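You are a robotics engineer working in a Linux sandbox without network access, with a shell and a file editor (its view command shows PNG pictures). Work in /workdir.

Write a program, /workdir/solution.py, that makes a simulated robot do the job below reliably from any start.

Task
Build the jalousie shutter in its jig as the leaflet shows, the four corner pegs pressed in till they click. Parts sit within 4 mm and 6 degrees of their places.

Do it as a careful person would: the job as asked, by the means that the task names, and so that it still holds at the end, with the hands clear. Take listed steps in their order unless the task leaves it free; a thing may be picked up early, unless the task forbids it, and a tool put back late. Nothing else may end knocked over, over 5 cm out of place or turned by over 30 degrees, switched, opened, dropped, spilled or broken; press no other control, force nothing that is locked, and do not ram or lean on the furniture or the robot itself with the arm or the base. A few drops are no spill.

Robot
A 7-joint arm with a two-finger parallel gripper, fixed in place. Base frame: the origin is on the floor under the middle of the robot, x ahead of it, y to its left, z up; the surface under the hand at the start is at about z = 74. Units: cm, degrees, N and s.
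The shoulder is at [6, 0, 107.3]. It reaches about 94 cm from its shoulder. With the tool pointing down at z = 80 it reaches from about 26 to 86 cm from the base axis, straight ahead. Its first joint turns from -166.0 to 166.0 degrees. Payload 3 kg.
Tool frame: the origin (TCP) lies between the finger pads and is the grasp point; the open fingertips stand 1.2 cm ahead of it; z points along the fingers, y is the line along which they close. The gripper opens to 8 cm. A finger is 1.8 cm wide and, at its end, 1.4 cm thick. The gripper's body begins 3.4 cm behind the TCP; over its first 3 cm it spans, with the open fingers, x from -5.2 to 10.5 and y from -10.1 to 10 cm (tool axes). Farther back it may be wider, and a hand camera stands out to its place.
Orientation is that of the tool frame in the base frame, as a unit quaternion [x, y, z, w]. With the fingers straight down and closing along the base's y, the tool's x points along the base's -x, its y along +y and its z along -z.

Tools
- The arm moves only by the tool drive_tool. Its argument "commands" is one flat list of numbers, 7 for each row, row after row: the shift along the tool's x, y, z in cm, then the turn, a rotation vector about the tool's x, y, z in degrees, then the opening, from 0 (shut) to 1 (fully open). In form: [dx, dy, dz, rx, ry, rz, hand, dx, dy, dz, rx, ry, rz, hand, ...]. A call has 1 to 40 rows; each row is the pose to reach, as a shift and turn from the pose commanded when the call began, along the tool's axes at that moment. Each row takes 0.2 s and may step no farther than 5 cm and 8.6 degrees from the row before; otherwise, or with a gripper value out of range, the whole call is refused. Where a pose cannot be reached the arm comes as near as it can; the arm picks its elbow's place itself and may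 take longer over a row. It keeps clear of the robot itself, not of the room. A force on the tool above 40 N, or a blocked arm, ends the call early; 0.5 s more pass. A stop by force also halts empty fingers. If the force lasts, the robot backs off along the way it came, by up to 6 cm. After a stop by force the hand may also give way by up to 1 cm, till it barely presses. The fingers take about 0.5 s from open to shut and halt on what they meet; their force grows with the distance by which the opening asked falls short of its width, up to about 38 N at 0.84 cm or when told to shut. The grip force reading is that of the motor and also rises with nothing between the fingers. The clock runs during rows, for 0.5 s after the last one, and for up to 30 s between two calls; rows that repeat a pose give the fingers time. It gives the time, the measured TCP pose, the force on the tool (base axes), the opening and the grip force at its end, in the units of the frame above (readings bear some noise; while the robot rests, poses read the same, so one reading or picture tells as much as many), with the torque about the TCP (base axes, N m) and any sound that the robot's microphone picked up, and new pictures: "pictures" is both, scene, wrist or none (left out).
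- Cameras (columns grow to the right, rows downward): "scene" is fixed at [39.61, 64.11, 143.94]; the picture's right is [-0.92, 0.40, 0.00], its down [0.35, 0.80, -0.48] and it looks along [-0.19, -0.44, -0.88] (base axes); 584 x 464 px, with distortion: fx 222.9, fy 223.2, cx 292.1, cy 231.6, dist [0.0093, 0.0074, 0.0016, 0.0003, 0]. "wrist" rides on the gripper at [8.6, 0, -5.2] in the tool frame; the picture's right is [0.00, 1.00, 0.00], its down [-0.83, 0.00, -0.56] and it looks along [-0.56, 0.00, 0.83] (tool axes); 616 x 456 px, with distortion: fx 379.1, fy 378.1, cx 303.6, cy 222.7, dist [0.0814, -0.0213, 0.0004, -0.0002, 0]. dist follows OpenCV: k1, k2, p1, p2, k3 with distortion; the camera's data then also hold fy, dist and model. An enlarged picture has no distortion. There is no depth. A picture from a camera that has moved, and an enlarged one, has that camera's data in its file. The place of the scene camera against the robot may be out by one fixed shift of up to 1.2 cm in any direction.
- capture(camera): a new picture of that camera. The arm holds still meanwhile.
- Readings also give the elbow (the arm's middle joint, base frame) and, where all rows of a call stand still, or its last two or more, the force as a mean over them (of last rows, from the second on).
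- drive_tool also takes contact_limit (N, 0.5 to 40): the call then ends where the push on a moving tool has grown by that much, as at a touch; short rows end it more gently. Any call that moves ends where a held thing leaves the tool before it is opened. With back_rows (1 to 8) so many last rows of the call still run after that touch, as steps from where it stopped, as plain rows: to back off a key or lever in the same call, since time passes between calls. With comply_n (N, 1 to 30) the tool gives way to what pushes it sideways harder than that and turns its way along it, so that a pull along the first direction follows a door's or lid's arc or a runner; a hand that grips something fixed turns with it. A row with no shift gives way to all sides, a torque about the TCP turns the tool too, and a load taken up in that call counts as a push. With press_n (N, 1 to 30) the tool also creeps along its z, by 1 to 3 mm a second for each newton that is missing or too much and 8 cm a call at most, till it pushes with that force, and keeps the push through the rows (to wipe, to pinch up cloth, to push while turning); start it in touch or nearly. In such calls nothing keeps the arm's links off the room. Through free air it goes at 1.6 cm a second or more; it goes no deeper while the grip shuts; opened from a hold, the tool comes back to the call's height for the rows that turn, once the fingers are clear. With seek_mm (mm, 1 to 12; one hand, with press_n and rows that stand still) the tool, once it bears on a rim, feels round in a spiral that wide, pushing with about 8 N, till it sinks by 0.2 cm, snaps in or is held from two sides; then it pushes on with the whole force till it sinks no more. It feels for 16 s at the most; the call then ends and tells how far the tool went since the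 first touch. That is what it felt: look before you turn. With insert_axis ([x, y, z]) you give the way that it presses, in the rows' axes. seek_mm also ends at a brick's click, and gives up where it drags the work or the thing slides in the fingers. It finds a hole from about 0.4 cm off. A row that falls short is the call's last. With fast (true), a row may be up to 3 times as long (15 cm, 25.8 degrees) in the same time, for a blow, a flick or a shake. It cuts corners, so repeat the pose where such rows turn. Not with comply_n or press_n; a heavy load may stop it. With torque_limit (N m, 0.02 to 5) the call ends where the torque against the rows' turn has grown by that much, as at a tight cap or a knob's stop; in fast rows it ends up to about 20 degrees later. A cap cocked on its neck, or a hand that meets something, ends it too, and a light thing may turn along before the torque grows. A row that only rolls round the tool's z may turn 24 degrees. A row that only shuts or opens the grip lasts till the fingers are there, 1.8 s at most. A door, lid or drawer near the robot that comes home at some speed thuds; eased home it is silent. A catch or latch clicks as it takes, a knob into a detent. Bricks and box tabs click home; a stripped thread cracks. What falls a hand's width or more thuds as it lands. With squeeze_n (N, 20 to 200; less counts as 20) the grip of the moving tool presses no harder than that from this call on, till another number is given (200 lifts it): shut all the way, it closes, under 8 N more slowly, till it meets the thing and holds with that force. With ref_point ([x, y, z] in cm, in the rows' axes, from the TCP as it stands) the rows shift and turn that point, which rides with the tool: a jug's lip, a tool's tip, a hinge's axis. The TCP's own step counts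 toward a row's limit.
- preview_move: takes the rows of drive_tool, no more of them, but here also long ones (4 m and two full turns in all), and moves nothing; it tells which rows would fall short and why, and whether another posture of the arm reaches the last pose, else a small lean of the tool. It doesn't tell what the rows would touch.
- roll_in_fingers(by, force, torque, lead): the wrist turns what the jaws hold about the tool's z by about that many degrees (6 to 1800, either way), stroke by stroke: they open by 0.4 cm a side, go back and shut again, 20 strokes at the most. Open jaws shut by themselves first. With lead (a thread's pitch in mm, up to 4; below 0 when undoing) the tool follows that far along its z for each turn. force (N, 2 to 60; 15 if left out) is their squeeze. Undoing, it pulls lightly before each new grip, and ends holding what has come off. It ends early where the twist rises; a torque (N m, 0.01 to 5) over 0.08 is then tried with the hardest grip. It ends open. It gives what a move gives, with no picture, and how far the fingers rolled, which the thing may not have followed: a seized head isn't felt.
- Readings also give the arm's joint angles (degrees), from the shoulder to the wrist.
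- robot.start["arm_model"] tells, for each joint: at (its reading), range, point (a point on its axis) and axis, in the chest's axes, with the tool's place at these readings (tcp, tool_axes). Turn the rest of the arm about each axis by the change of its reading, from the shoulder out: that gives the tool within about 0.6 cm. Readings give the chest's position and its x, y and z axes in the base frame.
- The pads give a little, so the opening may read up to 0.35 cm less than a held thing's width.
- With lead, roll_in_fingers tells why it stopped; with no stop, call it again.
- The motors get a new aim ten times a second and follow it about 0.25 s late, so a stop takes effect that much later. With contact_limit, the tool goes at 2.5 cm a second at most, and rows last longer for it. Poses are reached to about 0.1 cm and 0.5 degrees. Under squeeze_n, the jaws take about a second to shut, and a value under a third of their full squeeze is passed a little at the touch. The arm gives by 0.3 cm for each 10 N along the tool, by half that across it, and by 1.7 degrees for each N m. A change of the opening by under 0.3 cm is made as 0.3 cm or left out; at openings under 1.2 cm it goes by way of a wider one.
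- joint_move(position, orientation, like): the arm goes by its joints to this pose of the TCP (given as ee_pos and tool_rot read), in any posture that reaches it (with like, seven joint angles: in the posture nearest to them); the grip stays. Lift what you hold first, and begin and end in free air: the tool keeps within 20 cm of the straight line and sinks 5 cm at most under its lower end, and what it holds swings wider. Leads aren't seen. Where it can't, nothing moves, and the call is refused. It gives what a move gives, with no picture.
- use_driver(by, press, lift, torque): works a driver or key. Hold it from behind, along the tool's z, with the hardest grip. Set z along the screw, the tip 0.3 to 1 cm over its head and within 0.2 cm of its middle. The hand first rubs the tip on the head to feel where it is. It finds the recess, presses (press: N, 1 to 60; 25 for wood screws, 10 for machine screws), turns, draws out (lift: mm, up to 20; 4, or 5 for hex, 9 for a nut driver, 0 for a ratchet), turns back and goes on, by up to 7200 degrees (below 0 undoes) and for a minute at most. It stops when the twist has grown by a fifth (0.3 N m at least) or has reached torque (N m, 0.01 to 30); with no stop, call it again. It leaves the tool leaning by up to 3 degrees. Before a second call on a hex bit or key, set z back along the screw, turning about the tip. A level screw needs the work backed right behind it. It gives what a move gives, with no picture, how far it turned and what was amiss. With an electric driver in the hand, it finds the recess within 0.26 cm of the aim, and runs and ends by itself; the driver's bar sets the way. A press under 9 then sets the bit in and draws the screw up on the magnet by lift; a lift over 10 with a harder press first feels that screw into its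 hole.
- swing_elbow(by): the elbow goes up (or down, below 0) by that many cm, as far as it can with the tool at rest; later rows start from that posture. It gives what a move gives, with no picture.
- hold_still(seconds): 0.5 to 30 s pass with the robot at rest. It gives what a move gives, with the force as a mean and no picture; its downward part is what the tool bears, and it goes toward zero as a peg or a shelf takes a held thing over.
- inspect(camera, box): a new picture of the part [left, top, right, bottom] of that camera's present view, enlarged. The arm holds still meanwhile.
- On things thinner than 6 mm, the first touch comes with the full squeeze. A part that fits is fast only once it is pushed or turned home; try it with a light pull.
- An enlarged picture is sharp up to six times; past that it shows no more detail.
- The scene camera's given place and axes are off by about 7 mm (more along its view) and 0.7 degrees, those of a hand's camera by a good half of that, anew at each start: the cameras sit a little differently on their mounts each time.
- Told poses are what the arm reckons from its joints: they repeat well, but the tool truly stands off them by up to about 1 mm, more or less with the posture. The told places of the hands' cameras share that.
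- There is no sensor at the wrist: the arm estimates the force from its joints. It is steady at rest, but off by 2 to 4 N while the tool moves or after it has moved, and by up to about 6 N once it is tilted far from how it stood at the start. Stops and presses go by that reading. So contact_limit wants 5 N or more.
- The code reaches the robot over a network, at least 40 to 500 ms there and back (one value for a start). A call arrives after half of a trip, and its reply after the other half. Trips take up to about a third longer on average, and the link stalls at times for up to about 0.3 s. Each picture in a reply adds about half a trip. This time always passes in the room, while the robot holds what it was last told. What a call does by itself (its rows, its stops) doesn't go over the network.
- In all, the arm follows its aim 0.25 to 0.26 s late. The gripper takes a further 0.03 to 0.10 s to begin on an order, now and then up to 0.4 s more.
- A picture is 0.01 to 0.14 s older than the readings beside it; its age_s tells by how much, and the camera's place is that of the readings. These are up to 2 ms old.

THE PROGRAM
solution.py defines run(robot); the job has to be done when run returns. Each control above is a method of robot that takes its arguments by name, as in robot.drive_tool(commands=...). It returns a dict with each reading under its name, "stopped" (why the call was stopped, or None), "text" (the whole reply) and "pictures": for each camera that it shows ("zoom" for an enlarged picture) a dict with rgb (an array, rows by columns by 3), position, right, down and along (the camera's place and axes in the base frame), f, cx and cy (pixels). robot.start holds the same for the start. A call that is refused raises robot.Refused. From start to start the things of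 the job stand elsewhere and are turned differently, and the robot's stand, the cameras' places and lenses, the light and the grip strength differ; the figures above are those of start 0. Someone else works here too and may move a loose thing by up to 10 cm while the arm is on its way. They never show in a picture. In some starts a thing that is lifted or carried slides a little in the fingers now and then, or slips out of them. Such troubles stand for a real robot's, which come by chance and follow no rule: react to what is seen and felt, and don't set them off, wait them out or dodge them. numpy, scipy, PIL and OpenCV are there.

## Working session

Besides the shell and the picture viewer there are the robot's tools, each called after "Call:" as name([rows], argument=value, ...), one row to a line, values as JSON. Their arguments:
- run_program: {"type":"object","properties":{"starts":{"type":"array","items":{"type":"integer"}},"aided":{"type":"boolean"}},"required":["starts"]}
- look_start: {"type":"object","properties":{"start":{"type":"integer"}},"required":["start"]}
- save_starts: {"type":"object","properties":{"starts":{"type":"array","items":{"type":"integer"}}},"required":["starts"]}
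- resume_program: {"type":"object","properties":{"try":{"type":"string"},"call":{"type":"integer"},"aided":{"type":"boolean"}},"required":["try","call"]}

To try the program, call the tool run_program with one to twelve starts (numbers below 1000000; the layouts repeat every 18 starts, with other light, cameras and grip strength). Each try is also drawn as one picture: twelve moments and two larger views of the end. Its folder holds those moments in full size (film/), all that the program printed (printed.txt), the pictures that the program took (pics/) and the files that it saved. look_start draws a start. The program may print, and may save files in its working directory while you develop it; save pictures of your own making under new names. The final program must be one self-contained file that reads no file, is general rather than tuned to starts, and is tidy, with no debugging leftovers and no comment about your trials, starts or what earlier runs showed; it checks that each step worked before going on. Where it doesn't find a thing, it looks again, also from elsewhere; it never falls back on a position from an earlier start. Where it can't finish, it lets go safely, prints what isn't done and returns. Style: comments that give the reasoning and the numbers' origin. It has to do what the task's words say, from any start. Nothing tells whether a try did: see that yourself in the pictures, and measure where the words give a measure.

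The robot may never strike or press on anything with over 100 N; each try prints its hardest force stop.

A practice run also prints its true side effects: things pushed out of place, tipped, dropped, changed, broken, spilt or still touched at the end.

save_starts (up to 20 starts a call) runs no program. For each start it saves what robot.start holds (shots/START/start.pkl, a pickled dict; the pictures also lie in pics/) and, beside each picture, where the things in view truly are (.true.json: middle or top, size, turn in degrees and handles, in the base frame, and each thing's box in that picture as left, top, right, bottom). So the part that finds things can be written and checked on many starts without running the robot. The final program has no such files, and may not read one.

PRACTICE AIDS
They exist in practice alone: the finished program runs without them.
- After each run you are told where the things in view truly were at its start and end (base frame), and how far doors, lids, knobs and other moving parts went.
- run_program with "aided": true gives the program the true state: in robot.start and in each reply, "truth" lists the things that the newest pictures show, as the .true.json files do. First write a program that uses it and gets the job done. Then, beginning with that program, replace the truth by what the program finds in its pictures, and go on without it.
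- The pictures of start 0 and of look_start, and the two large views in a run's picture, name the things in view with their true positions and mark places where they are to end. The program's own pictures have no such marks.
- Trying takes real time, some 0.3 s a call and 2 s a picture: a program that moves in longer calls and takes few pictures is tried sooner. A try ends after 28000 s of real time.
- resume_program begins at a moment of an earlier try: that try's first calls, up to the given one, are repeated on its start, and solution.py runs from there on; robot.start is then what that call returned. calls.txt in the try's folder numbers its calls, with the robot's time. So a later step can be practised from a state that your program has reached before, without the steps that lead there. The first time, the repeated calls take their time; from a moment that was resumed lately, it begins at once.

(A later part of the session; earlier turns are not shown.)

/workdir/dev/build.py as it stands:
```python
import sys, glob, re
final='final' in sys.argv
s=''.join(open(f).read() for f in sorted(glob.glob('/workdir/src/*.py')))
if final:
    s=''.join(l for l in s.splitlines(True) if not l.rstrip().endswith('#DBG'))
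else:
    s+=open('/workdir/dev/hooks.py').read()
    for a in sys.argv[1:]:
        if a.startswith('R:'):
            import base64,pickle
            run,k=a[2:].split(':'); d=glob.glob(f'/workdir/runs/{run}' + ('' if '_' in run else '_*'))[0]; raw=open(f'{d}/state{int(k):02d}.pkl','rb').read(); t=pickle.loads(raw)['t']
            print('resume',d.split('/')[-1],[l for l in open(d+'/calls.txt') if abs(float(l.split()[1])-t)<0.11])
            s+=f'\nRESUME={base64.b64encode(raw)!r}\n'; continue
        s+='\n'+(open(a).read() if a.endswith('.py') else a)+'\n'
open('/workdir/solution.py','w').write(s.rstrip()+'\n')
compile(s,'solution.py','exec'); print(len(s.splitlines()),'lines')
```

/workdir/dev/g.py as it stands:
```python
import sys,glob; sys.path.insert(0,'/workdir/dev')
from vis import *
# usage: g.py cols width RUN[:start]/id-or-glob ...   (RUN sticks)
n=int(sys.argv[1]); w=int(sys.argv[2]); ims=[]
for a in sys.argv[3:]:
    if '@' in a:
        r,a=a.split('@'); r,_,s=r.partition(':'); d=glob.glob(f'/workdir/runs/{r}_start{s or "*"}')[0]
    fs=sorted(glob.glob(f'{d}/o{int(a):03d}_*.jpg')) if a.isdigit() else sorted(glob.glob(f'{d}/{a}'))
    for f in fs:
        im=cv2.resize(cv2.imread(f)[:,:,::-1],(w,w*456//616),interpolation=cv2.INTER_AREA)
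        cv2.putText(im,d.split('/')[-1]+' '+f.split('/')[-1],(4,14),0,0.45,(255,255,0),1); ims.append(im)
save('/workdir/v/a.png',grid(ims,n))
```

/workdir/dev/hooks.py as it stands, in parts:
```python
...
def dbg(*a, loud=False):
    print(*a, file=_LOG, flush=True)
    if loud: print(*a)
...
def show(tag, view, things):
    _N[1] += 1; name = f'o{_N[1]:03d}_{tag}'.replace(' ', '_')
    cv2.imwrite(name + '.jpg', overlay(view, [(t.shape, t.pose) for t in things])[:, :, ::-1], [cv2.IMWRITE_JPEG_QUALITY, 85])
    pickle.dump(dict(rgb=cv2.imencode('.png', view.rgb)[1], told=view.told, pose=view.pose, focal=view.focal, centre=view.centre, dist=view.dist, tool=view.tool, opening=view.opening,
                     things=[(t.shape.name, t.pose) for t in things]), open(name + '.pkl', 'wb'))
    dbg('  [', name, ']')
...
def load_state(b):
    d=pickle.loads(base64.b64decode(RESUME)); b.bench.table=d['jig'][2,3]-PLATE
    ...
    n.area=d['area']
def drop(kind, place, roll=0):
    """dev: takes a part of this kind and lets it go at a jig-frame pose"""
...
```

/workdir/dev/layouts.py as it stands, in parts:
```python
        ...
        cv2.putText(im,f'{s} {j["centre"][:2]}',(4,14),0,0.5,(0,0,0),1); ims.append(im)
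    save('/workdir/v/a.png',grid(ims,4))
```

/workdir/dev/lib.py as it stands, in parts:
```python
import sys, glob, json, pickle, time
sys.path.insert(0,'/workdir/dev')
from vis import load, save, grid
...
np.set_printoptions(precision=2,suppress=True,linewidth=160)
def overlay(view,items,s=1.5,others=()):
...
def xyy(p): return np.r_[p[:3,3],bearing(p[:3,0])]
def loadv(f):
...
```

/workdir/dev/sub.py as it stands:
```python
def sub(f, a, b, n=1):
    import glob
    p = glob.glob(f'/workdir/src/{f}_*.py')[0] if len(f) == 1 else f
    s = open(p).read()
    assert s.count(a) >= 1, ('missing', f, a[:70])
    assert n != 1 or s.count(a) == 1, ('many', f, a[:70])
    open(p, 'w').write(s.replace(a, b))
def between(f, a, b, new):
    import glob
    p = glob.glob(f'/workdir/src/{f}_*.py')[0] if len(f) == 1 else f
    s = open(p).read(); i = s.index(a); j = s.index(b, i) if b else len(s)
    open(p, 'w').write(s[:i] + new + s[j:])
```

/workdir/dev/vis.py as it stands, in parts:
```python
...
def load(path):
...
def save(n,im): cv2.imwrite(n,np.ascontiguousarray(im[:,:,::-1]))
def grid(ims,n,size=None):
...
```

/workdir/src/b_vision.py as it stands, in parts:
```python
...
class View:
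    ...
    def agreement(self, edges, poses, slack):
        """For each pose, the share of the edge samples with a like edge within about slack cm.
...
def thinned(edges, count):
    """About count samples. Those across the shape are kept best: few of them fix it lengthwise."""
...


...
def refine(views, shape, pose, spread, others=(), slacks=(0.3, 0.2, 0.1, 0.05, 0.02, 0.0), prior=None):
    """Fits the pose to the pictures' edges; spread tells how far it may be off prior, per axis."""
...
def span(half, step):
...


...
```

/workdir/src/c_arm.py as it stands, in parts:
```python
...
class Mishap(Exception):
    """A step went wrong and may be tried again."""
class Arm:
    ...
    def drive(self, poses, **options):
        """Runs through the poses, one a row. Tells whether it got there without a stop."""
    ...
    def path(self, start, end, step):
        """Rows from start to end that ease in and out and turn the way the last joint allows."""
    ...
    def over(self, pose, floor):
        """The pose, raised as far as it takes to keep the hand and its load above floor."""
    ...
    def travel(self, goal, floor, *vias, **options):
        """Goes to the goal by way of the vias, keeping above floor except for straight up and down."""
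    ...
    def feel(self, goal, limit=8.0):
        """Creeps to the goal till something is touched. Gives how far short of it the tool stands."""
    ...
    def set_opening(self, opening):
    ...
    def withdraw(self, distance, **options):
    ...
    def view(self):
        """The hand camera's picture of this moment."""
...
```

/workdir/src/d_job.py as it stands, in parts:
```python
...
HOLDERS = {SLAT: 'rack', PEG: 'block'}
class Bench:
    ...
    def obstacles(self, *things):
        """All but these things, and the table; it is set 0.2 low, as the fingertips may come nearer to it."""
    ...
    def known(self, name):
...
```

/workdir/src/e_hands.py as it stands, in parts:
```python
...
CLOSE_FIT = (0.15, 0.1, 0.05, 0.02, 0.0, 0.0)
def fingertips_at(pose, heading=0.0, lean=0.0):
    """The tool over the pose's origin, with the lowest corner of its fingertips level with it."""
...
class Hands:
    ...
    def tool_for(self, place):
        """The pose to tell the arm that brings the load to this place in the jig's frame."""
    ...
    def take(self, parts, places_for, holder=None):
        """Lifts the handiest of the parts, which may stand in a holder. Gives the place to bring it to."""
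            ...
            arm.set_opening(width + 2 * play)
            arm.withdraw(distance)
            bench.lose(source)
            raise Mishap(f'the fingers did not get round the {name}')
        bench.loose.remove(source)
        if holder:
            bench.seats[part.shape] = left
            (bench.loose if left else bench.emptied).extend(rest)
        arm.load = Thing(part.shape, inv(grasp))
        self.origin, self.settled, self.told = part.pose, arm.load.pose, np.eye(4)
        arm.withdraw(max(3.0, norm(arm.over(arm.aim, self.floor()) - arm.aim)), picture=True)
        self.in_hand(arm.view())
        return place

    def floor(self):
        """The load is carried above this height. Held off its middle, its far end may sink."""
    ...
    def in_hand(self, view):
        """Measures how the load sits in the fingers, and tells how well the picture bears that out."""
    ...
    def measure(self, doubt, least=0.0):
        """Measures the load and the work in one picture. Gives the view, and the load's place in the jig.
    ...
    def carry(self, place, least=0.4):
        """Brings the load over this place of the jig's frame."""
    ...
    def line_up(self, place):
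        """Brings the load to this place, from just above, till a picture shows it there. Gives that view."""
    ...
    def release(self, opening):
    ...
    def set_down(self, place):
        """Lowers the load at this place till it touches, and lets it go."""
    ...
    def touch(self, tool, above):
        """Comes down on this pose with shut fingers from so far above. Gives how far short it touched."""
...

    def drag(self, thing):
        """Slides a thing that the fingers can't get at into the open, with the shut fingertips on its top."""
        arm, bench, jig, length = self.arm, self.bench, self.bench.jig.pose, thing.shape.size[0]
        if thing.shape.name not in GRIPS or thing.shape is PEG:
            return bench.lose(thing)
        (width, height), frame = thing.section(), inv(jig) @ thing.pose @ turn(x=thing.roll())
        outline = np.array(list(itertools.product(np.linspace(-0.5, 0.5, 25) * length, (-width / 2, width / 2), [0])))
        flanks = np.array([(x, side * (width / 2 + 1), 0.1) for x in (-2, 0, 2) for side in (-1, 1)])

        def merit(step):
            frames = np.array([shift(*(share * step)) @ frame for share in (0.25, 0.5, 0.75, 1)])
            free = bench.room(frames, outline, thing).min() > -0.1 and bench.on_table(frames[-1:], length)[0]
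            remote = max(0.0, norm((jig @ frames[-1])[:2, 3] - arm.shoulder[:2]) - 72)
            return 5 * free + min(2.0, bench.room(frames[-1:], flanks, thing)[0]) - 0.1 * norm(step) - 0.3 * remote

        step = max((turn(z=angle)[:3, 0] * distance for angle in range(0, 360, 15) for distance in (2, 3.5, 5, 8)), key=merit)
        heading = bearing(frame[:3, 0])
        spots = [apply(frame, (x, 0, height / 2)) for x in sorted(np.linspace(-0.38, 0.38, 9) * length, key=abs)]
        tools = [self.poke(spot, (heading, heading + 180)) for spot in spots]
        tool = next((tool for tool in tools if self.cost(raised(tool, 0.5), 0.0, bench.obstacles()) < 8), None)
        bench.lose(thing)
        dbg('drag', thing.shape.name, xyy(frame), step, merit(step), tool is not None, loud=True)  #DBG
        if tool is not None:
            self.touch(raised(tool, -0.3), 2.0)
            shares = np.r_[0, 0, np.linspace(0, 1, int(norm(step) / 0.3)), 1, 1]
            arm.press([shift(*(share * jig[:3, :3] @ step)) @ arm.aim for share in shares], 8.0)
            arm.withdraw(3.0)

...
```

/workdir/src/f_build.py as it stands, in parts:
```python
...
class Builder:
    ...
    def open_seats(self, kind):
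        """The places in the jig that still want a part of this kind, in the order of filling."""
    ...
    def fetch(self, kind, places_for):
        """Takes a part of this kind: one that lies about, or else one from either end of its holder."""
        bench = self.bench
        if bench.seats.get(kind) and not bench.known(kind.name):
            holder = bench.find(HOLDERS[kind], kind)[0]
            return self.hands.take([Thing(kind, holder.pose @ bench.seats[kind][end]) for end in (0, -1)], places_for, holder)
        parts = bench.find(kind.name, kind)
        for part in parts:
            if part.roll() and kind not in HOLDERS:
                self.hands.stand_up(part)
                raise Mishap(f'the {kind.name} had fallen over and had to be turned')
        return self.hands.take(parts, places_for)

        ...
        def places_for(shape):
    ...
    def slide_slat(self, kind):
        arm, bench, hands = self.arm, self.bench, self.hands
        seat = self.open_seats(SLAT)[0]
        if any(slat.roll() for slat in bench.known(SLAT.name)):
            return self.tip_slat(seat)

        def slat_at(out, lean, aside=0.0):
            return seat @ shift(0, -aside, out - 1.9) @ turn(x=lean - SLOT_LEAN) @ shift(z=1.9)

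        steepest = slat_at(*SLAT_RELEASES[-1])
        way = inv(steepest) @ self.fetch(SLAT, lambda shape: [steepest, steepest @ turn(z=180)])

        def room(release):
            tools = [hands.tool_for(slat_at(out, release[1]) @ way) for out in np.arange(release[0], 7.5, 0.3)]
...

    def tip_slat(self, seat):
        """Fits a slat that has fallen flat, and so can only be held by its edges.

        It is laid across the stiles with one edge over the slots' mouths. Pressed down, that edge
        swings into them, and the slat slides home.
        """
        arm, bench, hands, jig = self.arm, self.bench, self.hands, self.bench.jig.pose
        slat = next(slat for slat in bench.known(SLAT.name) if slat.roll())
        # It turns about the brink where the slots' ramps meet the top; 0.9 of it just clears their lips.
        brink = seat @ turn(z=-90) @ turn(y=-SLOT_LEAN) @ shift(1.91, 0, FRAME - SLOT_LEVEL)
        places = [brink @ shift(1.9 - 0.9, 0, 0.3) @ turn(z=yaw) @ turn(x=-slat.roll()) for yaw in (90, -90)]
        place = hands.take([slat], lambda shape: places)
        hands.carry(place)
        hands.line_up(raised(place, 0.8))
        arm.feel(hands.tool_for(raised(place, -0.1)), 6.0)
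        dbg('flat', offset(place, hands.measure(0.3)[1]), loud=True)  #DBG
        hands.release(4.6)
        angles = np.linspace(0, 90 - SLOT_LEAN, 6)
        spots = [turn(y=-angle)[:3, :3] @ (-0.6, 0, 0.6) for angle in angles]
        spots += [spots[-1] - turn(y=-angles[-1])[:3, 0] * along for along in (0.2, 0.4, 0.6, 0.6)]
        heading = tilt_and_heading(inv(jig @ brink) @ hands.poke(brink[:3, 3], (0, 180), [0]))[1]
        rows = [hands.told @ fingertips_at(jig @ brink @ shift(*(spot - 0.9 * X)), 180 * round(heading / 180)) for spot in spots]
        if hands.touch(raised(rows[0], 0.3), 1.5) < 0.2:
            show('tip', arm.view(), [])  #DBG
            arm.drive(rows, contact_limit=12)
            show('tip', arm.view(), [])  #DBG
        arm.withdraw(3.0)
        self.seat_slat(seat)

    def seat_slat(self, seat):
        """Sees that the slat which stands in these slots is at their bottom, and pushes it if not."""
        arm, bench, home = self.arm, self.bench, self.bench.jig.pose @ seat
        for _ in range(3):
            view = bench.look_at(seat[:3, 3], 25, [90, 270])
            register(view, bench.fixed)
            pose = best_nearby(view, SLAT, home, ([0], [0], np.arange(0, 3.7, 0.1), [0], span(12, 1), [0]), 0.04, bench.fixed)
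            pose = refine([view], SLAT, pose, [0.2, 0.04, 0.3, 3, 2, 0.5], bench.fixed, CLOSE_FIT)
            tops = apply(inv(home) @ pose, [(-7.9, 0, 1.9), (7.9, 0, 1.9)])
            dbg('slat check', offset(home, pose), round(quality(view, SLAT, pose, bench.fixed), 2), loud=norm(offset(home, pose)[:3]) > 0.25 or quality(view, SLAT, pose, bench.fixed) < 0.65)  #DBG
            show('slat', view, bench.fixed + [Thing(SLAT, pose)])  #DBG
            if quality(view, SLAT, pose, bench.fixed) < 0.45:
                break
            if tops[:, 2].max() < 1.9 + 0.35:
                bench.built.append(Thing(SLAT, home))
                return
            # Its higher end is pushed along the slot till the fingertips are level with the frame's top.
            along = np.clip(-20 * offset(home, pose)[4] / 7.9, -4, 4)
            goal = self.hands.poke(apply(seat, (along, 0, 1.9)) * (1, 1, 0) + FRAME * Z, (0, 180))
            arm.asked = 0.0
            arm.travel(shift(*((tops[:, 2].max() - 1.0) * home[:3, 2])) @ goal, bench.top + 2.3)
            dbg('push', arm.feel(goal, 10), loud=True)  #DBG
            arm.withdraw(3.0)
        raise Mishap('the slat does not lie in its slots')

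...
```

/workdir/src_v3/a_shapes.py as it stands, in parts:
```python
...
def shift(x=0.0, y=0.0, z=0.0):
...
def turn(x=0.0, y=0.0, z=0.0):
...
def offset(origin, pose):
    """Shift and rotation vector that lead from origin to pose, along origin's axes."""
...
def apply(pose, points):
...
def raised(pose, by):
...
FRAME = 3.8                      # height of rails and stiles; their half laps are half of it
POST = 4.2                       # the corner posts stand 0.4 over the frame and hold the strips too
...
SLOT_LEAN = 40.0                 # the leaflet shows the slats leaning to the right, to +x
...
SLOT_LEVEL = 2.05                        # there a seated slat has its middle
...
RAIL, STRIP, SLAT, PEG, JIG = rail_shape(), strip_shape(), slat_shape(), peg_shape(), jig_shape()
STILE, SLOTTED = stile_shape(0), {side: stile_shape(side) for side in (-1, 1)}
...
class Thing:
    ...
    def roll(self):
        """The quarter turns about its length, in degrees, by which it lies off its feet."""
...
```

```bash
cd /workdir && sed -n 260,440p src/b_vision.py; cat > /tmp/t.py <<'E'
import sys; sys.path.insert(0,'/workdir/dev')
from lib import *
d=pickle.load(open('/workdir/runs/029_start7/state01.pkl','rb')); jig=d['jig']
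print([(k,xyy(inv(jig)@p).round(2)) for k,p in d['built']])
S={'RAIL':RAIL,'S1':SLOTTED[1],'S-1':SLOTTED[-1]}
fixed=[Thing(JIG,jig)]+[Thing(S[k],p) for k,p in d['built']]
brink=jig@shift(-10.8+1.91,0,3.8)
ims=[]
for n in (1,2,3,4,5,6,7,8):
    v=loadv(f'/workdir/runs/030_start7/o{n:03d}_x.pkl')
    best=max(((v.agreement(thinned(SLAT.edges[abs(SLAT.edges[:,3])>.9][::5],200),np.array([brink@turn(y=-a)@shift(1+s,0,.3+h)@turn(z=90)@turn(x=90)]),0.02)[0],a,s,h) for a in range(0,55,2) for s in span(.4,.1) for h in span(.1,.1)))
    _,a,s,h=best; p=brink@turn(y=-a)@shift(1+s,0,.3+h)@turn(z=90)@turn(x=90)
    p=refine([v],SLAT,p,[.01,.1,.1,3,1,1],[],CLOSE_FIT); q=inv(brink)@p
    print(n,np.round(best,2),'ang',np.degrees(np.arcsin(q[2,2])).round(1),'corners',apply(q,[(0,y,z) for y in(-.3,.3) for z in (-1.9,1.9)])[:,[0,2]].ravel(),'tool',(inv(brink)@v.tool)[:3,3])
    ims.append(overlay(v,[(SLAT,p)],1))
save('/workdir/v/a.png',grid(ims[3:5]+ims[7:],3))
E
python3 /tmp/t.py
```

```text
    """
    line_steps = span(radius, step)
    spots = np.stack(np.meshgrid(line_steps, line_steps, [0.0]), -1).reshape(-1, 3)
    spots = spots[norm(spots, axis=1) <= radius] + (centre[0], centre[1], 0)
    spots = spots[view.project(spots + rest[:3, 3])[1]]
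    core = shape.core[np.random.default_rng(0).permutation(len(shape.core))]
    # A step of yaw moves the shape's ends by about one step of the grid.
    yaw_step = min(12.0, np.degrees(1.3 * step / (shape.size.max() / 2)))
    poses = []
    for yaw in np.arange(0, turns, yaw_step):
        pose, left, wrong = turn(z=yaw) @ rest, spots, np.zeros(len(spots))
        for seen, point in enumerate(apply(pose, core)):
            right, inside = view.coloured(left + point, shape.colour)
            wrong = wrong + (inside & ~right) + 0.3 * ~inside
            keep = wrong <= 1.0 + 0.2 * seen
            left, wrong = left[keep], wrong[keep]
        batch = np.tile(pose, (len(left), 1, 1))
        batch[:, :3, 3] += left
        poses.append(batch)
    poses = np.concatenate(poses)
    if not len(poses):
        return []
    upward = shape.edges[~behind(shape.edges[:, :3], 60 * rest[2, :3], shape.boxes, -0.06)]
    for samples, keep in ((50, 4000), (260, 600)):
        poses = poses[np.argsort(-view.agreement(thinned(upward, samples), poses, 0.45 * step))[:keep]]
    found = []
    while len(poses) and len(found) < count:
        pose = refine([view], shape, poses[0], level_spread(poses[0], 1.0, 0.15, 4.0), others,
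                      np.array([1.0, 0.8, 0.5, 0.25, 0.1, 0.0]) * step)
        found.append((quality(view, shape, pose, others), pose))
        apart = norm(poses[:, :3, 3] - poses[0, :3, 3], axis=1) > 3 * step
        poses = poses[apart | (np.einsum('nij,ij->n', poses[:, :3, :3], poses[0, :3, :3]) < 2.97)]
    return sorted(found, key=lambda item: -item[0])


def likely_poses(views, shape, near, others, random):
    """Random poses near a point of the table that put the shape on its colour in all the views."""
    def coloured(points):
        seen = [view.coloured(points, shape.colour) for view in views]
        return np.all([right | ~inside for right, inside in seen], 0) & (sum(inside for _, inside in seen) > 1)

    spots = near + random.uniform((-16, -16, 0.2), (16, 16, 9), (400000, 3))
    spots = spots[coloured(spots)]
    for other in others:
        spots = spots[other.distance(spots) > 0.2]
    if not len(spots):
        return np.zeros((0, 4, 4))
    count, length = 600000, shape.size.max()
    spots = spots[random.integers(len(spots), size=count)]
    # Nothing here is over 6 cm tall, which limits how steeply a long part can lean on it.
    yaws, slopes = random.uniform(-np.pi, np.pi, count), random.triangular(-1, 0, 1, count) * min(1.2, 13 / length)
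    axes = np.c_[np.cos(yaws) * np.cos(slopes), np.sin(yaws) * np.cos(slopes), -np.sin(slopes)]
    left = np.flatnonzero(spots[:, 2] - abs(axes[:, 2]) * length / 2 > near[2])
    wrong = np.zeros(len(left))
    for share in (0.4, -0.4, 0.2, -0.2, 0.3, -0.3, 0.1, -0.1):
        wrong += ~coloured(spots[left] + share * length * axes[left])
        left, wrong = left[wrong < 3], wrong[wrong < 3]
    left = np.resize(left[np.argsort(wrong, kind='stable')[:12000]], 24000 * bool(len(left)))
    rolls = np.pi / 2 * random.integers(4, size=len(left)) + random.laplace(0, 0.25, len(left))
    poses = from_six(np.c_[spots[left], Rotation.from_euler('ZYX', np.c_[yaws[left], slopes[left], rolls]).as_rotvec(True)])
    return poses @ lengthwise_frame(shape).T


def lengthwise_frame(shape):
    """A turn of the shape's frame that brings x along the shape; only a peg is longest along z."""
    return turn(y=-90) if shape is PEG else np.eye(4)


def hunt(views, shape, near, others):
    """Finds a shape that may lie anyhow near a point of the table. Gives its quality and pose.

    Random poses climb by random steps toward the edges that the other things don't explain.
    """
    random = np.random.default_rng(0)
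    for view in views:
        view.distances = view.edge_maps(others)[0]

    def score(poses, samples, slack):
        sunk = np.maximum(near[2] - apply_each(poses, shape.corners)[..., 2].min(1), 0)
        return sum(view.agreement(thinned(shape.edges, samples), poses, slack) for view in views) - 0.5 * sunk

    poses = likely_poses(views, shape, near, others, random)
    if not len(poses):
        return 0.0, None
    poses = poses[np.argsort(-score(poses, 110, 0.35))]
    frame, swing = lengthwise_frame(shape), np.degrees(2 / shape.size.max())
    for keep, size in ((400, 1.0), (300, 0.8), (200, 0.7), (150, 0.5), (100, 0.4), (80, 0.3), (60, 0.2), (40, 0.1)):
        steps = size * random.normal(size=(keep, 30, 6)) * (1.5, 0.5, 0.5, 15, 0.5 * swing, 0.5 * swing)
        steps *= random.random(steps.shape) < 0.6
        steps[:, 0], steps[:, 1:4] = 0, [(0, 0, 0, roll, 0, 0) for roll in (90, 180, 270)]
        tried = (np.resize(poses, (keep, 1, 4, 4)) @ frame) @ from_six(steps.reshape(-1, 6)).reshape(keep, 30, 4, 4) @ frame.T
        scores = score(tried.reshape(-1, 4, 4), 170, 0.3 * size).reshape(keep, 30)
        poses = tried[np.arange(keep), scores.argmax(1)][np.argsort(-scores.max(1))]
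    found = []
    while len(poses) and len(found) < 12:
        for roll in (0, 90, 180, 270) if len(found) < 8 else (0,):
            pose = refine(views, shape, poses[0] @ frame @ turn(x=roll) @ frame.T, [1, 1, 1, 8, 8, 8], others)
            if not overlaps(Thing(shape, pose), others):
                found.append((np.mean([quality(view, shape, pose, others) for view in views]), pose))
        poses = poses[norm(poses[:, :3, 3] - poses[0, :3, 3], axis=1) > 0.6]
    return max(found, key=lambda item: item[0], default=(0.0, None))


def register(view, fixed, others=(), slacks=(0.2, 0.1, 0.05, 0.02, 0.0), doubt=1.0):
    """Moves the view's camera till the fixed things lie where it shows them.

    The arm's own reckoning is off by up to 1 mm and 0.2 degrees, which changes with its posture.
    Gives the transform from true poses to the ones that the arm has to be told there.
    """
    reckoned = view.pose
    stiffness = 1 / (doubt * np.array([0.1, 0.1, 0.1, 0.2, 0.2, 0.2])) ** 2
    shown = [view.visible(thing.shape, thing.pose, [t for t in (*fixed, *others) if t is not thing])
             for thing in fixed]
    for slack in slacks:
        matrix, vector = np.diag(stiffness), stiffness * offset(view.pose, reckoned)
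        for thing, edges in zip(fixed, shown):
            if len(edges):
                terms = normal_equations(view, edges, thing.pose, slack)
                matrix, vector = matrix + terms[0][6:, 6:], vector + terms[1][6:]
        view.pose = view.pose @ from_six(np.linalg.solve(matrix, vector))
    view.tool = view.pose @ inv(reckoned) @ view.tool
    return reckoned @ inv(view.pose)


def calibrate(views, pose):
    """Fits the hand camera's mount and the jig's pose to views of the jig from all sides.

    The unknowns are the jig's step (the table is level), the mount (off by about 4 mm and 0.4
    degrees, as given) and the arm's own small error in each view.
    """
    stiffness = 1 / np.r_[1, 1, 1, 0.1, 0.1, 2, [0.4] * 6, np.tile(np.repeat([0.05, 0.1], 3), len(views))] ** 2
    state, blocks = np.zeros(len(stiffness)), np.eye(len(stiffness)).reshape(-1, 6, len(stiffness))
    for view, own in zip(views, blocks[2:]):
        # With the hand turned round the mount's error counts twice, so each view is first laid on by itself.
        seen = best_nearby(view, JIG, pose, (span(2.7, 0.3), span(2.7, 0.3), span(1.5, 0.5), [0], [0], span(1, 1)), 0.15)
        state += offset(view.told, pose @ inv(seen) @ view.told) @ own
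    for slack in (0.3, 0.3, 0.2, 0.1, 0.05, 0.0, 0.0):
        matrix, vector, jig = np.diag(stiffness), -stiffness * state, pose @ from_six(state[:6])
        for view, own in zip(views, blocks[2:]):
            picked = np.vstack([blocks[0], blocks[1] + own])
            view.pose = view.told @ from_six(picked[6:] @ state)
            edges = view.visible(JIG, jig, ())
            if len(edges):
                terms = normal_equations(view, edges, jig, slack)
                matrix, vector = matrix + picked.T @ terms[0] @ picked, vector + picked.T @ terms[1]
        state += np.linalg.solve(matrix, vector)
    dbg('calib', state[:12], abs(state[12:]).reshape(-1, 6).max(0), [round(quality(v, JIG, jig), 2) for v in views])  #DBG
    return from_six(state[6:12]), pose @ from_six(state[:6])


def slotted(stile, views):
    """The stile with its slots put in, turned so that they lean to its +x; None if it's unclear.

    The row of mouths lies off the stile's middle. Of the four spots 12.2 from the middle, at
    either end and on either side, only one has a mouth; the others are plain.
    """
    spots = list(itertools.product((1, -1), (1, -1)))
    roughness = np.zeros(4)
    for view in views:
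        patches = [view.project(apply(stile.pose, [[(end * x, side * y, 1.9) for x in np.arange(11.2, 13.1, 0.1)]
                                                   for y in (0.8, 0.95, 1.1)])) for end, side in spots]
        if all(inside.all() for _, inside in patches):
            for k, (uv, _) in enumerate(patches):
                shades = cv2.remap(view.smooth, uv.astype(np.float32), None, cv2.INTER_LINEAR).mean((0, 2))
                roughness[k] += shades.std() / shades.mean()
    dbg('rough', roughness * 100)  #DBG
    if roughness.max() <= 1.8 * np.sort(roughness)[-2]:
        return None
    end, side = spots[roughness.argmax()]
    return Thing(SLOTTED[end * side], stile.pose @ turn(z=90 - 90 * end))


[('RAIL', array([-15.37,  -0.05,   1.9 ,  89.94])), ('RAIL', array([15.34,  0.01,  1.9 , 90.14])), ('S1', array([-0.03, -8.6 ,  1.9 , -0.15])), ('S-1', array([-0.05,  8.59,  1.9 ,  0.1 ]))]
1 [ 0.79  0.   -0.1  -0.1 ] ang -1.9 corners [-1.11 -0.15  2.69 -0.28 -1.09  0.45  2.71  0.32] tool [-0.99 -0.    2.06]
2 [0.72 2.   0.   0.  ] ang 2.0 corners [-0.88 -0.01  2.92  0.12 -0.9   0.59  2.9   0.72] tool [-1.   -0.01  1.75]
3 [ 0.69  0.   -0.1  -0.1 ] ang -1.9 corners [-1.11 -0.16  2.69 -0.29 -1.09  0.44  2.71  0.31] tool [-1.11  0.04  1.65]
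4 [ 0.71 10.    0.2   0.1 ] ang 10.1 corners [-0.75 -0.05  2.99  0.61 -0.85  0.54  2.89  1.2 ] tool [-1.24  0.03  1.58]
5 [ 0.76 28.   -0.2  -0.1 ] ang 27.8 corners [-0.87 -0.55  2.49  1.23 -1.15 -0.02  2.21  1.76] tool [-1.28  0.04  1.43]
6 [ 0.76 28.   -0.4  -0.1 ] ang 27.9 corners [-1.05 -0.66  2.31  1.12 -1.33 -0.13  2.03  1.65] tool [-1.31 -0.04  1.42]
7 [ 0.72 28.   -0.3  -0.1 ] ang 28.3 corners [-0.98 -0.64  2.37  1.16 -1.26 -0.11  2.08  1.69] tool [-1.31 -0.07  1.39]
8 [ 0.76 30.   -0.1  -0.1 ] ang 30.1 corners [-0.8  -0.56  2.49  1.34 -1.1  -0.04  2.19  1.86] tool [-1.45  0.11  1.28]
```

```bash
cd /workdir && cat > dev/x2.py <<'E'
def run(robot):
    b=Builder(robot); load_state(b); arm=b.arm; hands=b.hands; jig=b.bench.jig.pose
    seat=b.open_seats(SLAT)[0]
    slat = next(slat for slat in b.bench.known(SLAT.name) if slat.roll())
    brink = seat @ turn(z=-90) @ turn(y=-SLOT_LEAN) @ shift(2.0, 0, FRAME - SLOT_LEVEL)
    places = [brink @ shift(1.9 - 0.7, 0, 0.3) @ turn(z=yaw) @ turn(x=-slat.roll()) for yaw in (90, -90)]
    place = hands.take([slat], lambda shape: places)
    hands.carry(place)
    hands.line_up(raised(place, 0.8))
    arm.feel(hands.tool_for(raised(place, -0.1)), 6.0)
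    dbg('flat', offset(place, hands.measure(0.3)[1]), loud=True)  #DBG
    hands.release(4.6)
    def at(a,along=0,deep=0): return hands.told@fingertips_at(jig@brink@shift(*(turn(y=-a)[:3,:3]@(-0.3-along,0,0.6-deep)-0.5*X)),180)
    print(hands.touch(raised(at(0),0.3),1.5)); show('x',arm.view(),[])
    R=(jig@brink)[:3,:3]
    for a,al,d in ((15,0,0),(30,0,0),(40,0,0),(50,0,0),(50,0,0.15),(50,0.3,0.15),(50,0.6,0.15),(50,0.9,0.15),(50,1.2,0.15),(50,1.5,0.15),(50,1.5,-0.2)):
        arm.drive([at(a,al,d)]*3,pictures='wrist')
        print(a,al,d,(inv(hands.told@jig@brink)@arm.pose)[:3,3],np.array(arm.reply['force'])@R); show('x',arm.view(),[])
    arm.withdraw(3,picture=True); show('x',arm.view(),[])
E
python3 dev/build.py R:029_start7:1 dev/x2.py
```

```text
resume 029_start7 ['66 217.8 s drive_tool\n']
1874 lines
```

Call:
resume_program(try="029_start7", call=66)

```text
start 7: the program ran to its end; ended at 264 s after 26 calls; force stops 0; side effects: none; picture: runs/031_start7/film.png
truly, at the start (base frame, cm): short blue rail middle [48.9, 22.9, 75.9], turned 43.0 degrees; slotted blue stile middle [24.6, 69.3, 75.9], turned 40.0 degrees; dark blue cover strip middle [14.3, 79.1, 74.5], turned 45.0 degrees; short blue rail middle [60.9, 24.8, 75.9], turned 50.0 degrees; slotted blue stile middle [15.7, 73.1, 75.9], turned 47.0 degrees; dark blue cover strip middle [8.5, 82.0, 74.5], turned 47.0 degrees; white slat middle [64.8, 44.6, 76.7], turned -58.0 degrees; white slat middle [66.0, 42.6, 76.7], turned -58.0 degrees; white slat middle [67.3, 40.5, 76.7], turned -58.0 degrees; white slat middle [68.6, 38.5, 76.7], turned -58.0 degrees; white slat middle [69.9, 36.5, 76.7], turned -58.0 degrees; white slat middle [71.1, 34.4, 76.7],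 turned -58.0 degrees; white slat middle [72.4, 32.4, 76.7], turned -58.0 degrees; white slat middle [73.7, 30.4, 76.7], turned -58.0 degrees; white slat middle [75.0, 28.3, 76.7], turned -58.0 degrees; corner peg middle [21.3, 49.3, 77.3], turned -33.0 degrees
truly, at the end (base frame, cm): short blue rail middle [30.1, 66.0, 76.8], turned -45.0 degrees; slotted blue stile middle [35.0, 49.0, 76.8], turned -45.0 degrees; dark blue cover strip middle [14.3, 79.1, 74.5], turned 45.0 degrees; short blue rail middle [51.8, 44.3, 76.8], turned -45.0 degrees; slotted blue stile middle [47.1, 61.2, 76.8], turned -45.0 degrees; dark blue cover strip middle [8.5, 82.0, 74.5], turned 47.0 degrees; white slat middle [36.7, 59.5, 79.0], turned -20.0 degrees; white slat middle [66.0, 42.6, 76.7], turned -58.0 degrees; white slat middle [67.3, 40.5, 76.7], turned -58.0 degrees; white slat middle [68.6, 38.5, 76.7], turned -58.0 degrees; white slat middle [69.9, 36.5, 76.7], turned -58.0 degrees; white slat middle [71.1, 34.4, 76.7], turned -58.0 degrees; white slat middle [72.4, 32.4, 76.7], turned -58.0 degrees; white slat middle [73.7, 30.4, 76.7], turned -58.0 degrees; white slat middle [75.0, 28.3, 76.7], turned -58.0 degrees; corner peg middle [31.3, 42.7, 77.3], turned -33.0 degrees
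flat [-0.04  0.01 -0.01  0.16  0.01 -0.13]
-0.023290381009514086
15 0 0 [-0.89 -0.01  1.76] [ 1.41 -0.43 -0.9 ]
30 0 0 [-1.11  0.1   1.61] [0.29 1.56 1.5 ]
40 0 0 [-1.19 -0.03  1.52] [-0.   0.   2.1]
50 0 0 [-1.26 -0.03  1.49] [-0.99 -0.42  4.  ]
50 0 0.15 [-1.17  0.02  1.52] [-1.42 -1.55  9.1 ]
50 0.3 0.15 [-1.5   0.02  1.11] [-7.64  0.17  8.7 ]
50 0.6 0.15 [-0.9  -0.06  0.36] [ 0.56 -0.28  0.  ]
50 0.9 0.15 [-1.69  0.    0.58] [ 1.63  1.76 -1.3 ]
50 1.2 0.15 [-1.8   0.1   0.37] [ 1.42  1.13 -0.9 ]
50 1.5 0.15 [-2.01 -0.06  0.14] [1.42 0.42 0.  ]
50 1.5 -0.2 [-2.28  0.02  0.34] [ 1.63  0.21 -0.2 ]
```

```bash
cd /workdir && python3 dev/g.py 5 380 '031@o*_x.jpg'
```

```text
(no output)
```

View /workdir/v/a.png

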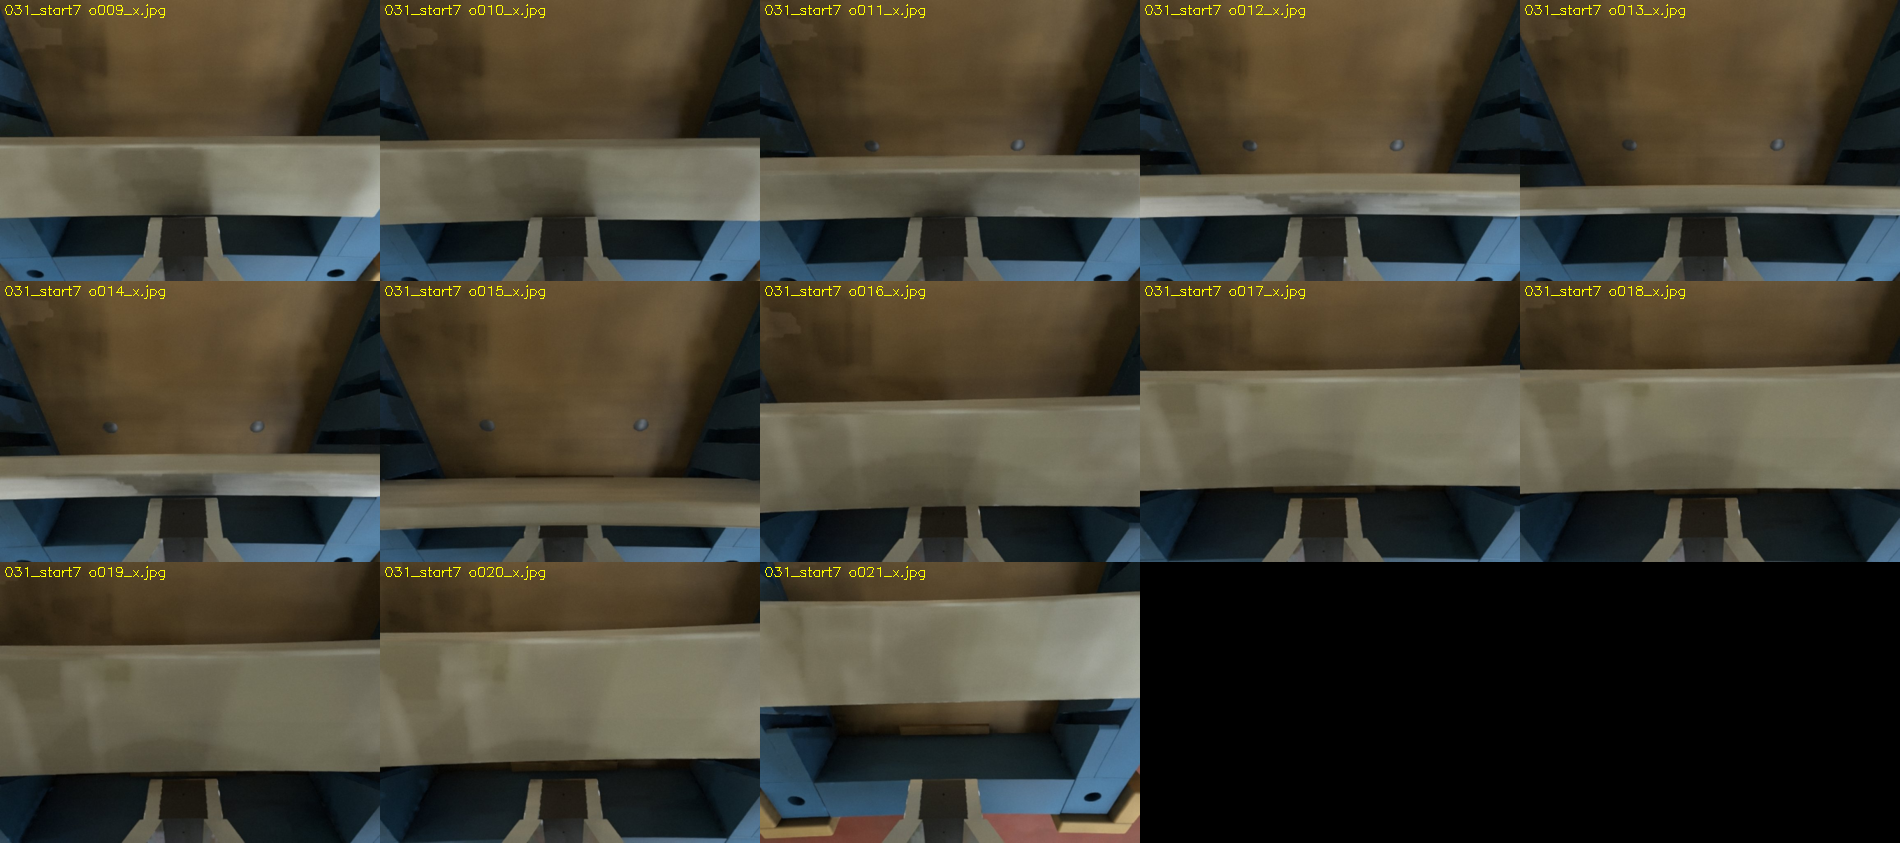

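```bash
cd /workdir
sed -n 250,266p src/e_hands.py; cat > /tmp/e.py <<'E'
import sys; sys.path.insert(0,'/workdir/dev')
from sub import *
between('f','    def tip_slat(self, seat):','    def seat_slat(self, seat):','')
sub('f','''        if any(slat.roll() for slat in bench.known(SLAT.name)):
            return self.tip_slat(seat)
''','')
sub('f','''            if part.roll() and kind not in HOLDERS:
''','''            if part.roll() and kind is SLAT:
                return self.hands.scoop(part, places_for(SLAT))
            if part.roll() and kind is not PEG:
''')
sub('e','''    def drag(self, thing):''','''    def scoop(self, slat, places):
        """Takes a slat that has fallen flat by its faces. Gives the one of the places to bring it to.

        It is lifted by its edges and laid across the posts at one end of the jig. The hand then leans
        out by 40 degrees, and one fingertip stays over the slat while the other comes up under its edge.
        A site is a frame between the inner top edges of these posts, with x outward.
        """
        arm, jig, others = self.arm, self.bench.jig.pose, self.bench.obstacles(slat)
        grasp = fingertips_at(shift(-0.8, 0, -0.05))
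        # The jaws' opening, and the height of the upper fingertip, which makes way as the slat rises.
        stages = ((4.6, 0.65), (3.2, 0.6), (2.6, 0.6), (2.1, 0.75), (1.6, 0.95), (1.1, 1.2), (0.6, 1.4))

        def tools(site, yaw):
            return [jig @ site @ shift(-0.7, 0, height) @ turn(y=40) @ shift(opening / 2) @ turn(z=yaw) @ grasp
                    for opening, height in stages]

        ways = itertools.product([turn(z=yaw) @ shift(17.1, 0, POST) for yaw in (180, 0)], (90, -90), places)
        cost, site, yaw, place = min(((self.cost(tools(site, yaw)[0], 4.6, others) + self.cost(jig @ place @ grasp, 1.0, others),
                                       site, yaw, place) for site, yaw, place in ways), key=lambda way: way[0])
        dbg('scoop', round(cost, 1), xyy(site), yaw, loud=True)  #DBG
        if cost > 15:
            raise Mishap('there is no room to scoop up the slat')
        self.set_down(self.take([slat], lambda shape: [site @ shift(0.6, 0, 0.3) @ turn(z=yaw) @ turn(x=-slat.roll())
                                                       for yaw in (90, -90)]))
        rows = [self.told @ tool for tool in tools(site, yaw)]
        arm.asked = stages[0][0]
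        arm.travel(raised(rows[0], 3.0), self.bench.top + 0.5, exact=True)
        if arm.feel(rows[0], 6.0) > 0.3:
            raise Mishap('the fingers did not get round the slat')
        for row, (arm.asked, _) in zip(rows, stages):
            arm.drive([row] * 2)
            show('scoop', arm.view(), [])  #DBG
        if not 0.3 < arm.set_opening(0.0) < 0.9:
            arm.set_opening(stages[0][0])
            raise Mishap('the fingers did not get round the slat')
        self.lift(Thing(SLAT, jig @ site @ shift(0.6, 0, 1.9) @ turn(z=yaw)), grasp)
        return place

    def drag(self, thing):''')
sub('e','''        arm.load = Thing(part.shape, inv(grasp))
        self.origin, self.settled, self.told = part.pose, arm.load.pose, np.eye(4)
        arm.withdraw(max(3.0, norm(arm.over(arm.aim, self.floor()) - arm.aim)), picture=True)
        self.in_hand(arm.view())
        return place
''','''        self.lift(part, grasp)
        return place

    def lift(self, part, grasp):
        """Lifts the part that has been gripped so; if need be, it is put back as it is given here."""
        arm = self.arm
        arm.load = Thing(part.shape, inv(grasp))
        self.origin, self.settled, self.told = part.pose, arm.load.pose, np.eye(4)
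        arm.withdraw(max(3.0, norm(arm.over(arm.aim, self.floor()) - arm.aim)), picture=True)
        self.in_hand(arm.view())
''')
E
python3 /tmp/e.py; cat > dev/d2.py <<'E'
BEFORE={5:[drop(SLAT, shift(25,-15,7)@turn(z=20)@turn(x=20))]}
STOP=6
SPARE_TRIES=3
E
python3 dev/build.py R:029_start7:1 dev/d2.py
```

```text
        spots = [apply(frame, (x, 0, height / 2)) for x in sorted(np.linspace(-0.38, 0.38, 9) * length, key=abs)]
        tools = [self.poke(spot, (heading, heading + 180)) for spot in spots]
        tool = next((tool for tool in tools if self.cost(raised(tool, 0.5), 0.0, bench.obstacles()) < 8), None)
        bench.lose(thing)
        dbg('drag', thing.shape.name, xyy(frame), step, merit(step), tool is not None, loud=True)  #DBG
        if tool is not None:
            self.touch(raised(tool, -0.3), 2.0)
            shares = np.r_[0, 0, np.linspace(0, 1, int(norm(step) / 0.3)), 1, 1]
            arm.press([shift(*(share * jig[:3, :3] @ step)) @ arm.aim for share in shares], 8.0)
            arm.withdraw(3.0)

    def stand_up(self, part):
        """Rolls a long part that lies on its side or back by a quarter turn toward its feet.

        The hand is too wide to do that with the part in its grip, and pushed from the side the part
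        would only slide. So the shut fingertips press 0.5 behind its far top edge and lead it over.
        A site is a frame on the table at its far bottom edge, with x the way that it rolls.
resume 029_start7 ['66 217.8 s drive_tool\n']
1872 lines
```

Call:
resume_program(try="029_start7", call=66)

```text
start 7: the program ran to its end; ended at 221 s after 1 calls; force stops 0; side effects: none; picture: runs/032_start7/film.png
truly, at the start (base frame, cm): short blue rail middle [48.9, 22.9, 75.9], turned 43.0 degrees; slotted blue stile middle [24.6, 69.3, 75.9], turned 40.0 degrees; dark blue cover strip middle [14.3, 79.1, 74.5], turned 45.0 degrees; short blue rail middle [60.9, 24.8, 75.9], turned 50.0 degrees; slotted blue stile middle [15.7, 73.1, 75.9], turned 47.0 degrees; dark blue cover strip middle [8.5, 82.0, 74.5], turned 47.0 degrees; white slat middle [64.8, 44.6, 76.7], turned -58.0 degrees; white slat middle [66.0, 42.6, 76.7], turned -58.0 degrees; white slat middle [67.3, 40.5, 76.7], turned -58.0 degrees; white slat middle [68.6, 38.5, 76.7], turned -58.0 degrees; white slat middle [69.9, 36.5, 76.7], turned -58.0 degrees; white slat middle [71.1, 34.4, 76.7], turned -58.0 degrees; white slat middle [72.4, 32.4, 76.7], turned -58.0 degrees; white slat middle [73.7, 30.4, 76.7], turned -58.0 degrees; white slat middle [75.0, 28.3, 76.7], turned -58.0 degrees; corner peg middle [21.3, 49.3, 77.3], turned -33.0 degrees
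truly, at the end (base frame, cm): short blue rail middle [30.1, 66.0, 76.8], turned -45.0 degrees; slotted blue stile middle [34.9, 49.1, 76.8], turned -45.0 degrees; dark blue cover strip middle [14.3, 79.1, 74.5], turned 45.0 degrees; short blue rail middle [51.8, 44.3, 76.8], turned -45.0 degrees; slotted blue stile middle [47.0, 61.3, 76.8], turned -45.0 degrees; dark blue cover strip middle [8.5, 82.0, 74.5], turned 47.0 degrees; white slat middle [42.2, 55.3, 77.2], turned -135.0 degrees; white slat middle [66.0, 42.6, 76.7], turned -58.0 degrees; white slat middle [67.3, 40.5, 76.7], turned -58.0 degrees; white slat middle [71.1, 34.4, 76.7], turned -58.0 degrees; white slat middle [72.4, 32.4, 76.7], turned -58.0 degrees; white slat middle [73.7, 30.4, 76.7], turned -58.0 degrees; white slat middle [75.0, 28.3, 76.7], turned -58.0 degrees; corner peg middle [21.3, 49.3, 77.3], turned -33.0 degrees; corner peg middle [24.6, 47.1, 77.3], turned -33.0 degrees; corner peg middle [28.0, 44.9, 77.3], turned -33.0 degrees
scoop inf [-17.1   0.    4.2 180. ] 90
Looking again, as there is no room to scoop up the slat.
MISHAP t 217.8 pic 0 at [  8.05  -3.56  23.54 -35.86]
scoop inf [-17.1   0.    4.2 180. ] 90
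Looking again, as there is no room to scoop up the slat.
MISHAP t 217.8 pic 0 at [  8.05  -3.56  23.54 -35.86]
scoop inf [-17.1   0.    4.2 180. ] 90
Looking again, as there is no room to scoop up the slat.
MISHAP t 217.8 pic 0 at [  8.05  -3.56  23.54 -35.86]
scoop inf [-17.1   0.    4.2 180. ] 90
Looking again, as there is no room to scoop up the slat.
MISHAP t 217.8 pic 0 at [  8.05  -3.56  23.54 -35.86]
Giving up, as the tries for the slats are used up.
last [0.96, 0.96, 0.95, 0.99]
Not done: 9 slat(s) not fitted; 2 cover strip(s) not fitted; 4 peg(s) not fitted.
end 221.0 1
```

```bash
cd /workdir && python3 dev/g.py 5 380 '032@o0[0-1]*.jpg'; head -90 runs/032_start7/log.txt | cut -c1-170
```

```text
=== step 4 slat 217.8 state 0
scoop inf [-17.1   0.    4.2 180. ] 90
MISHAP t 217.8 pic 0 at [  8.05  -3.56  23.54 -35.86]
=== step 4 slat 217.8 state 1
scoop inf [-17.1   0.    4.2 180. ] 90
MISHAP t 217.8 pic 0 at [  8.05  -3.56  23.54 -35.86]
=== step 4 slat 217.8 state 2
scoop inf [-17.1   0.    4.2 180. ] 90
MISHAP t 217.8 pic 0 at [  8.05  -3.56  23.54 -35.86]
=== step 4 slat 217.8 state 3
scoop inf [-17.1   0.    4.2 180. ] 90
MISHAP t 217.8 pic 0 at [  8.05  -3.56  23.54 -35.86]
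  t=221.0 [ 41.21  55.4  101.35] miss [ 0.01  0.   -0.02 -0.08  0.06  0.06] F [2.3, -2.5, 0.6] op 8.0 0.0 j [ 63  42 -11  64  11 100   7] {'pictures': 'wrist'}  
  [ o001_last ]
last [0.96, 0.96, 0.95, 0.99]
end 221.0 1
```

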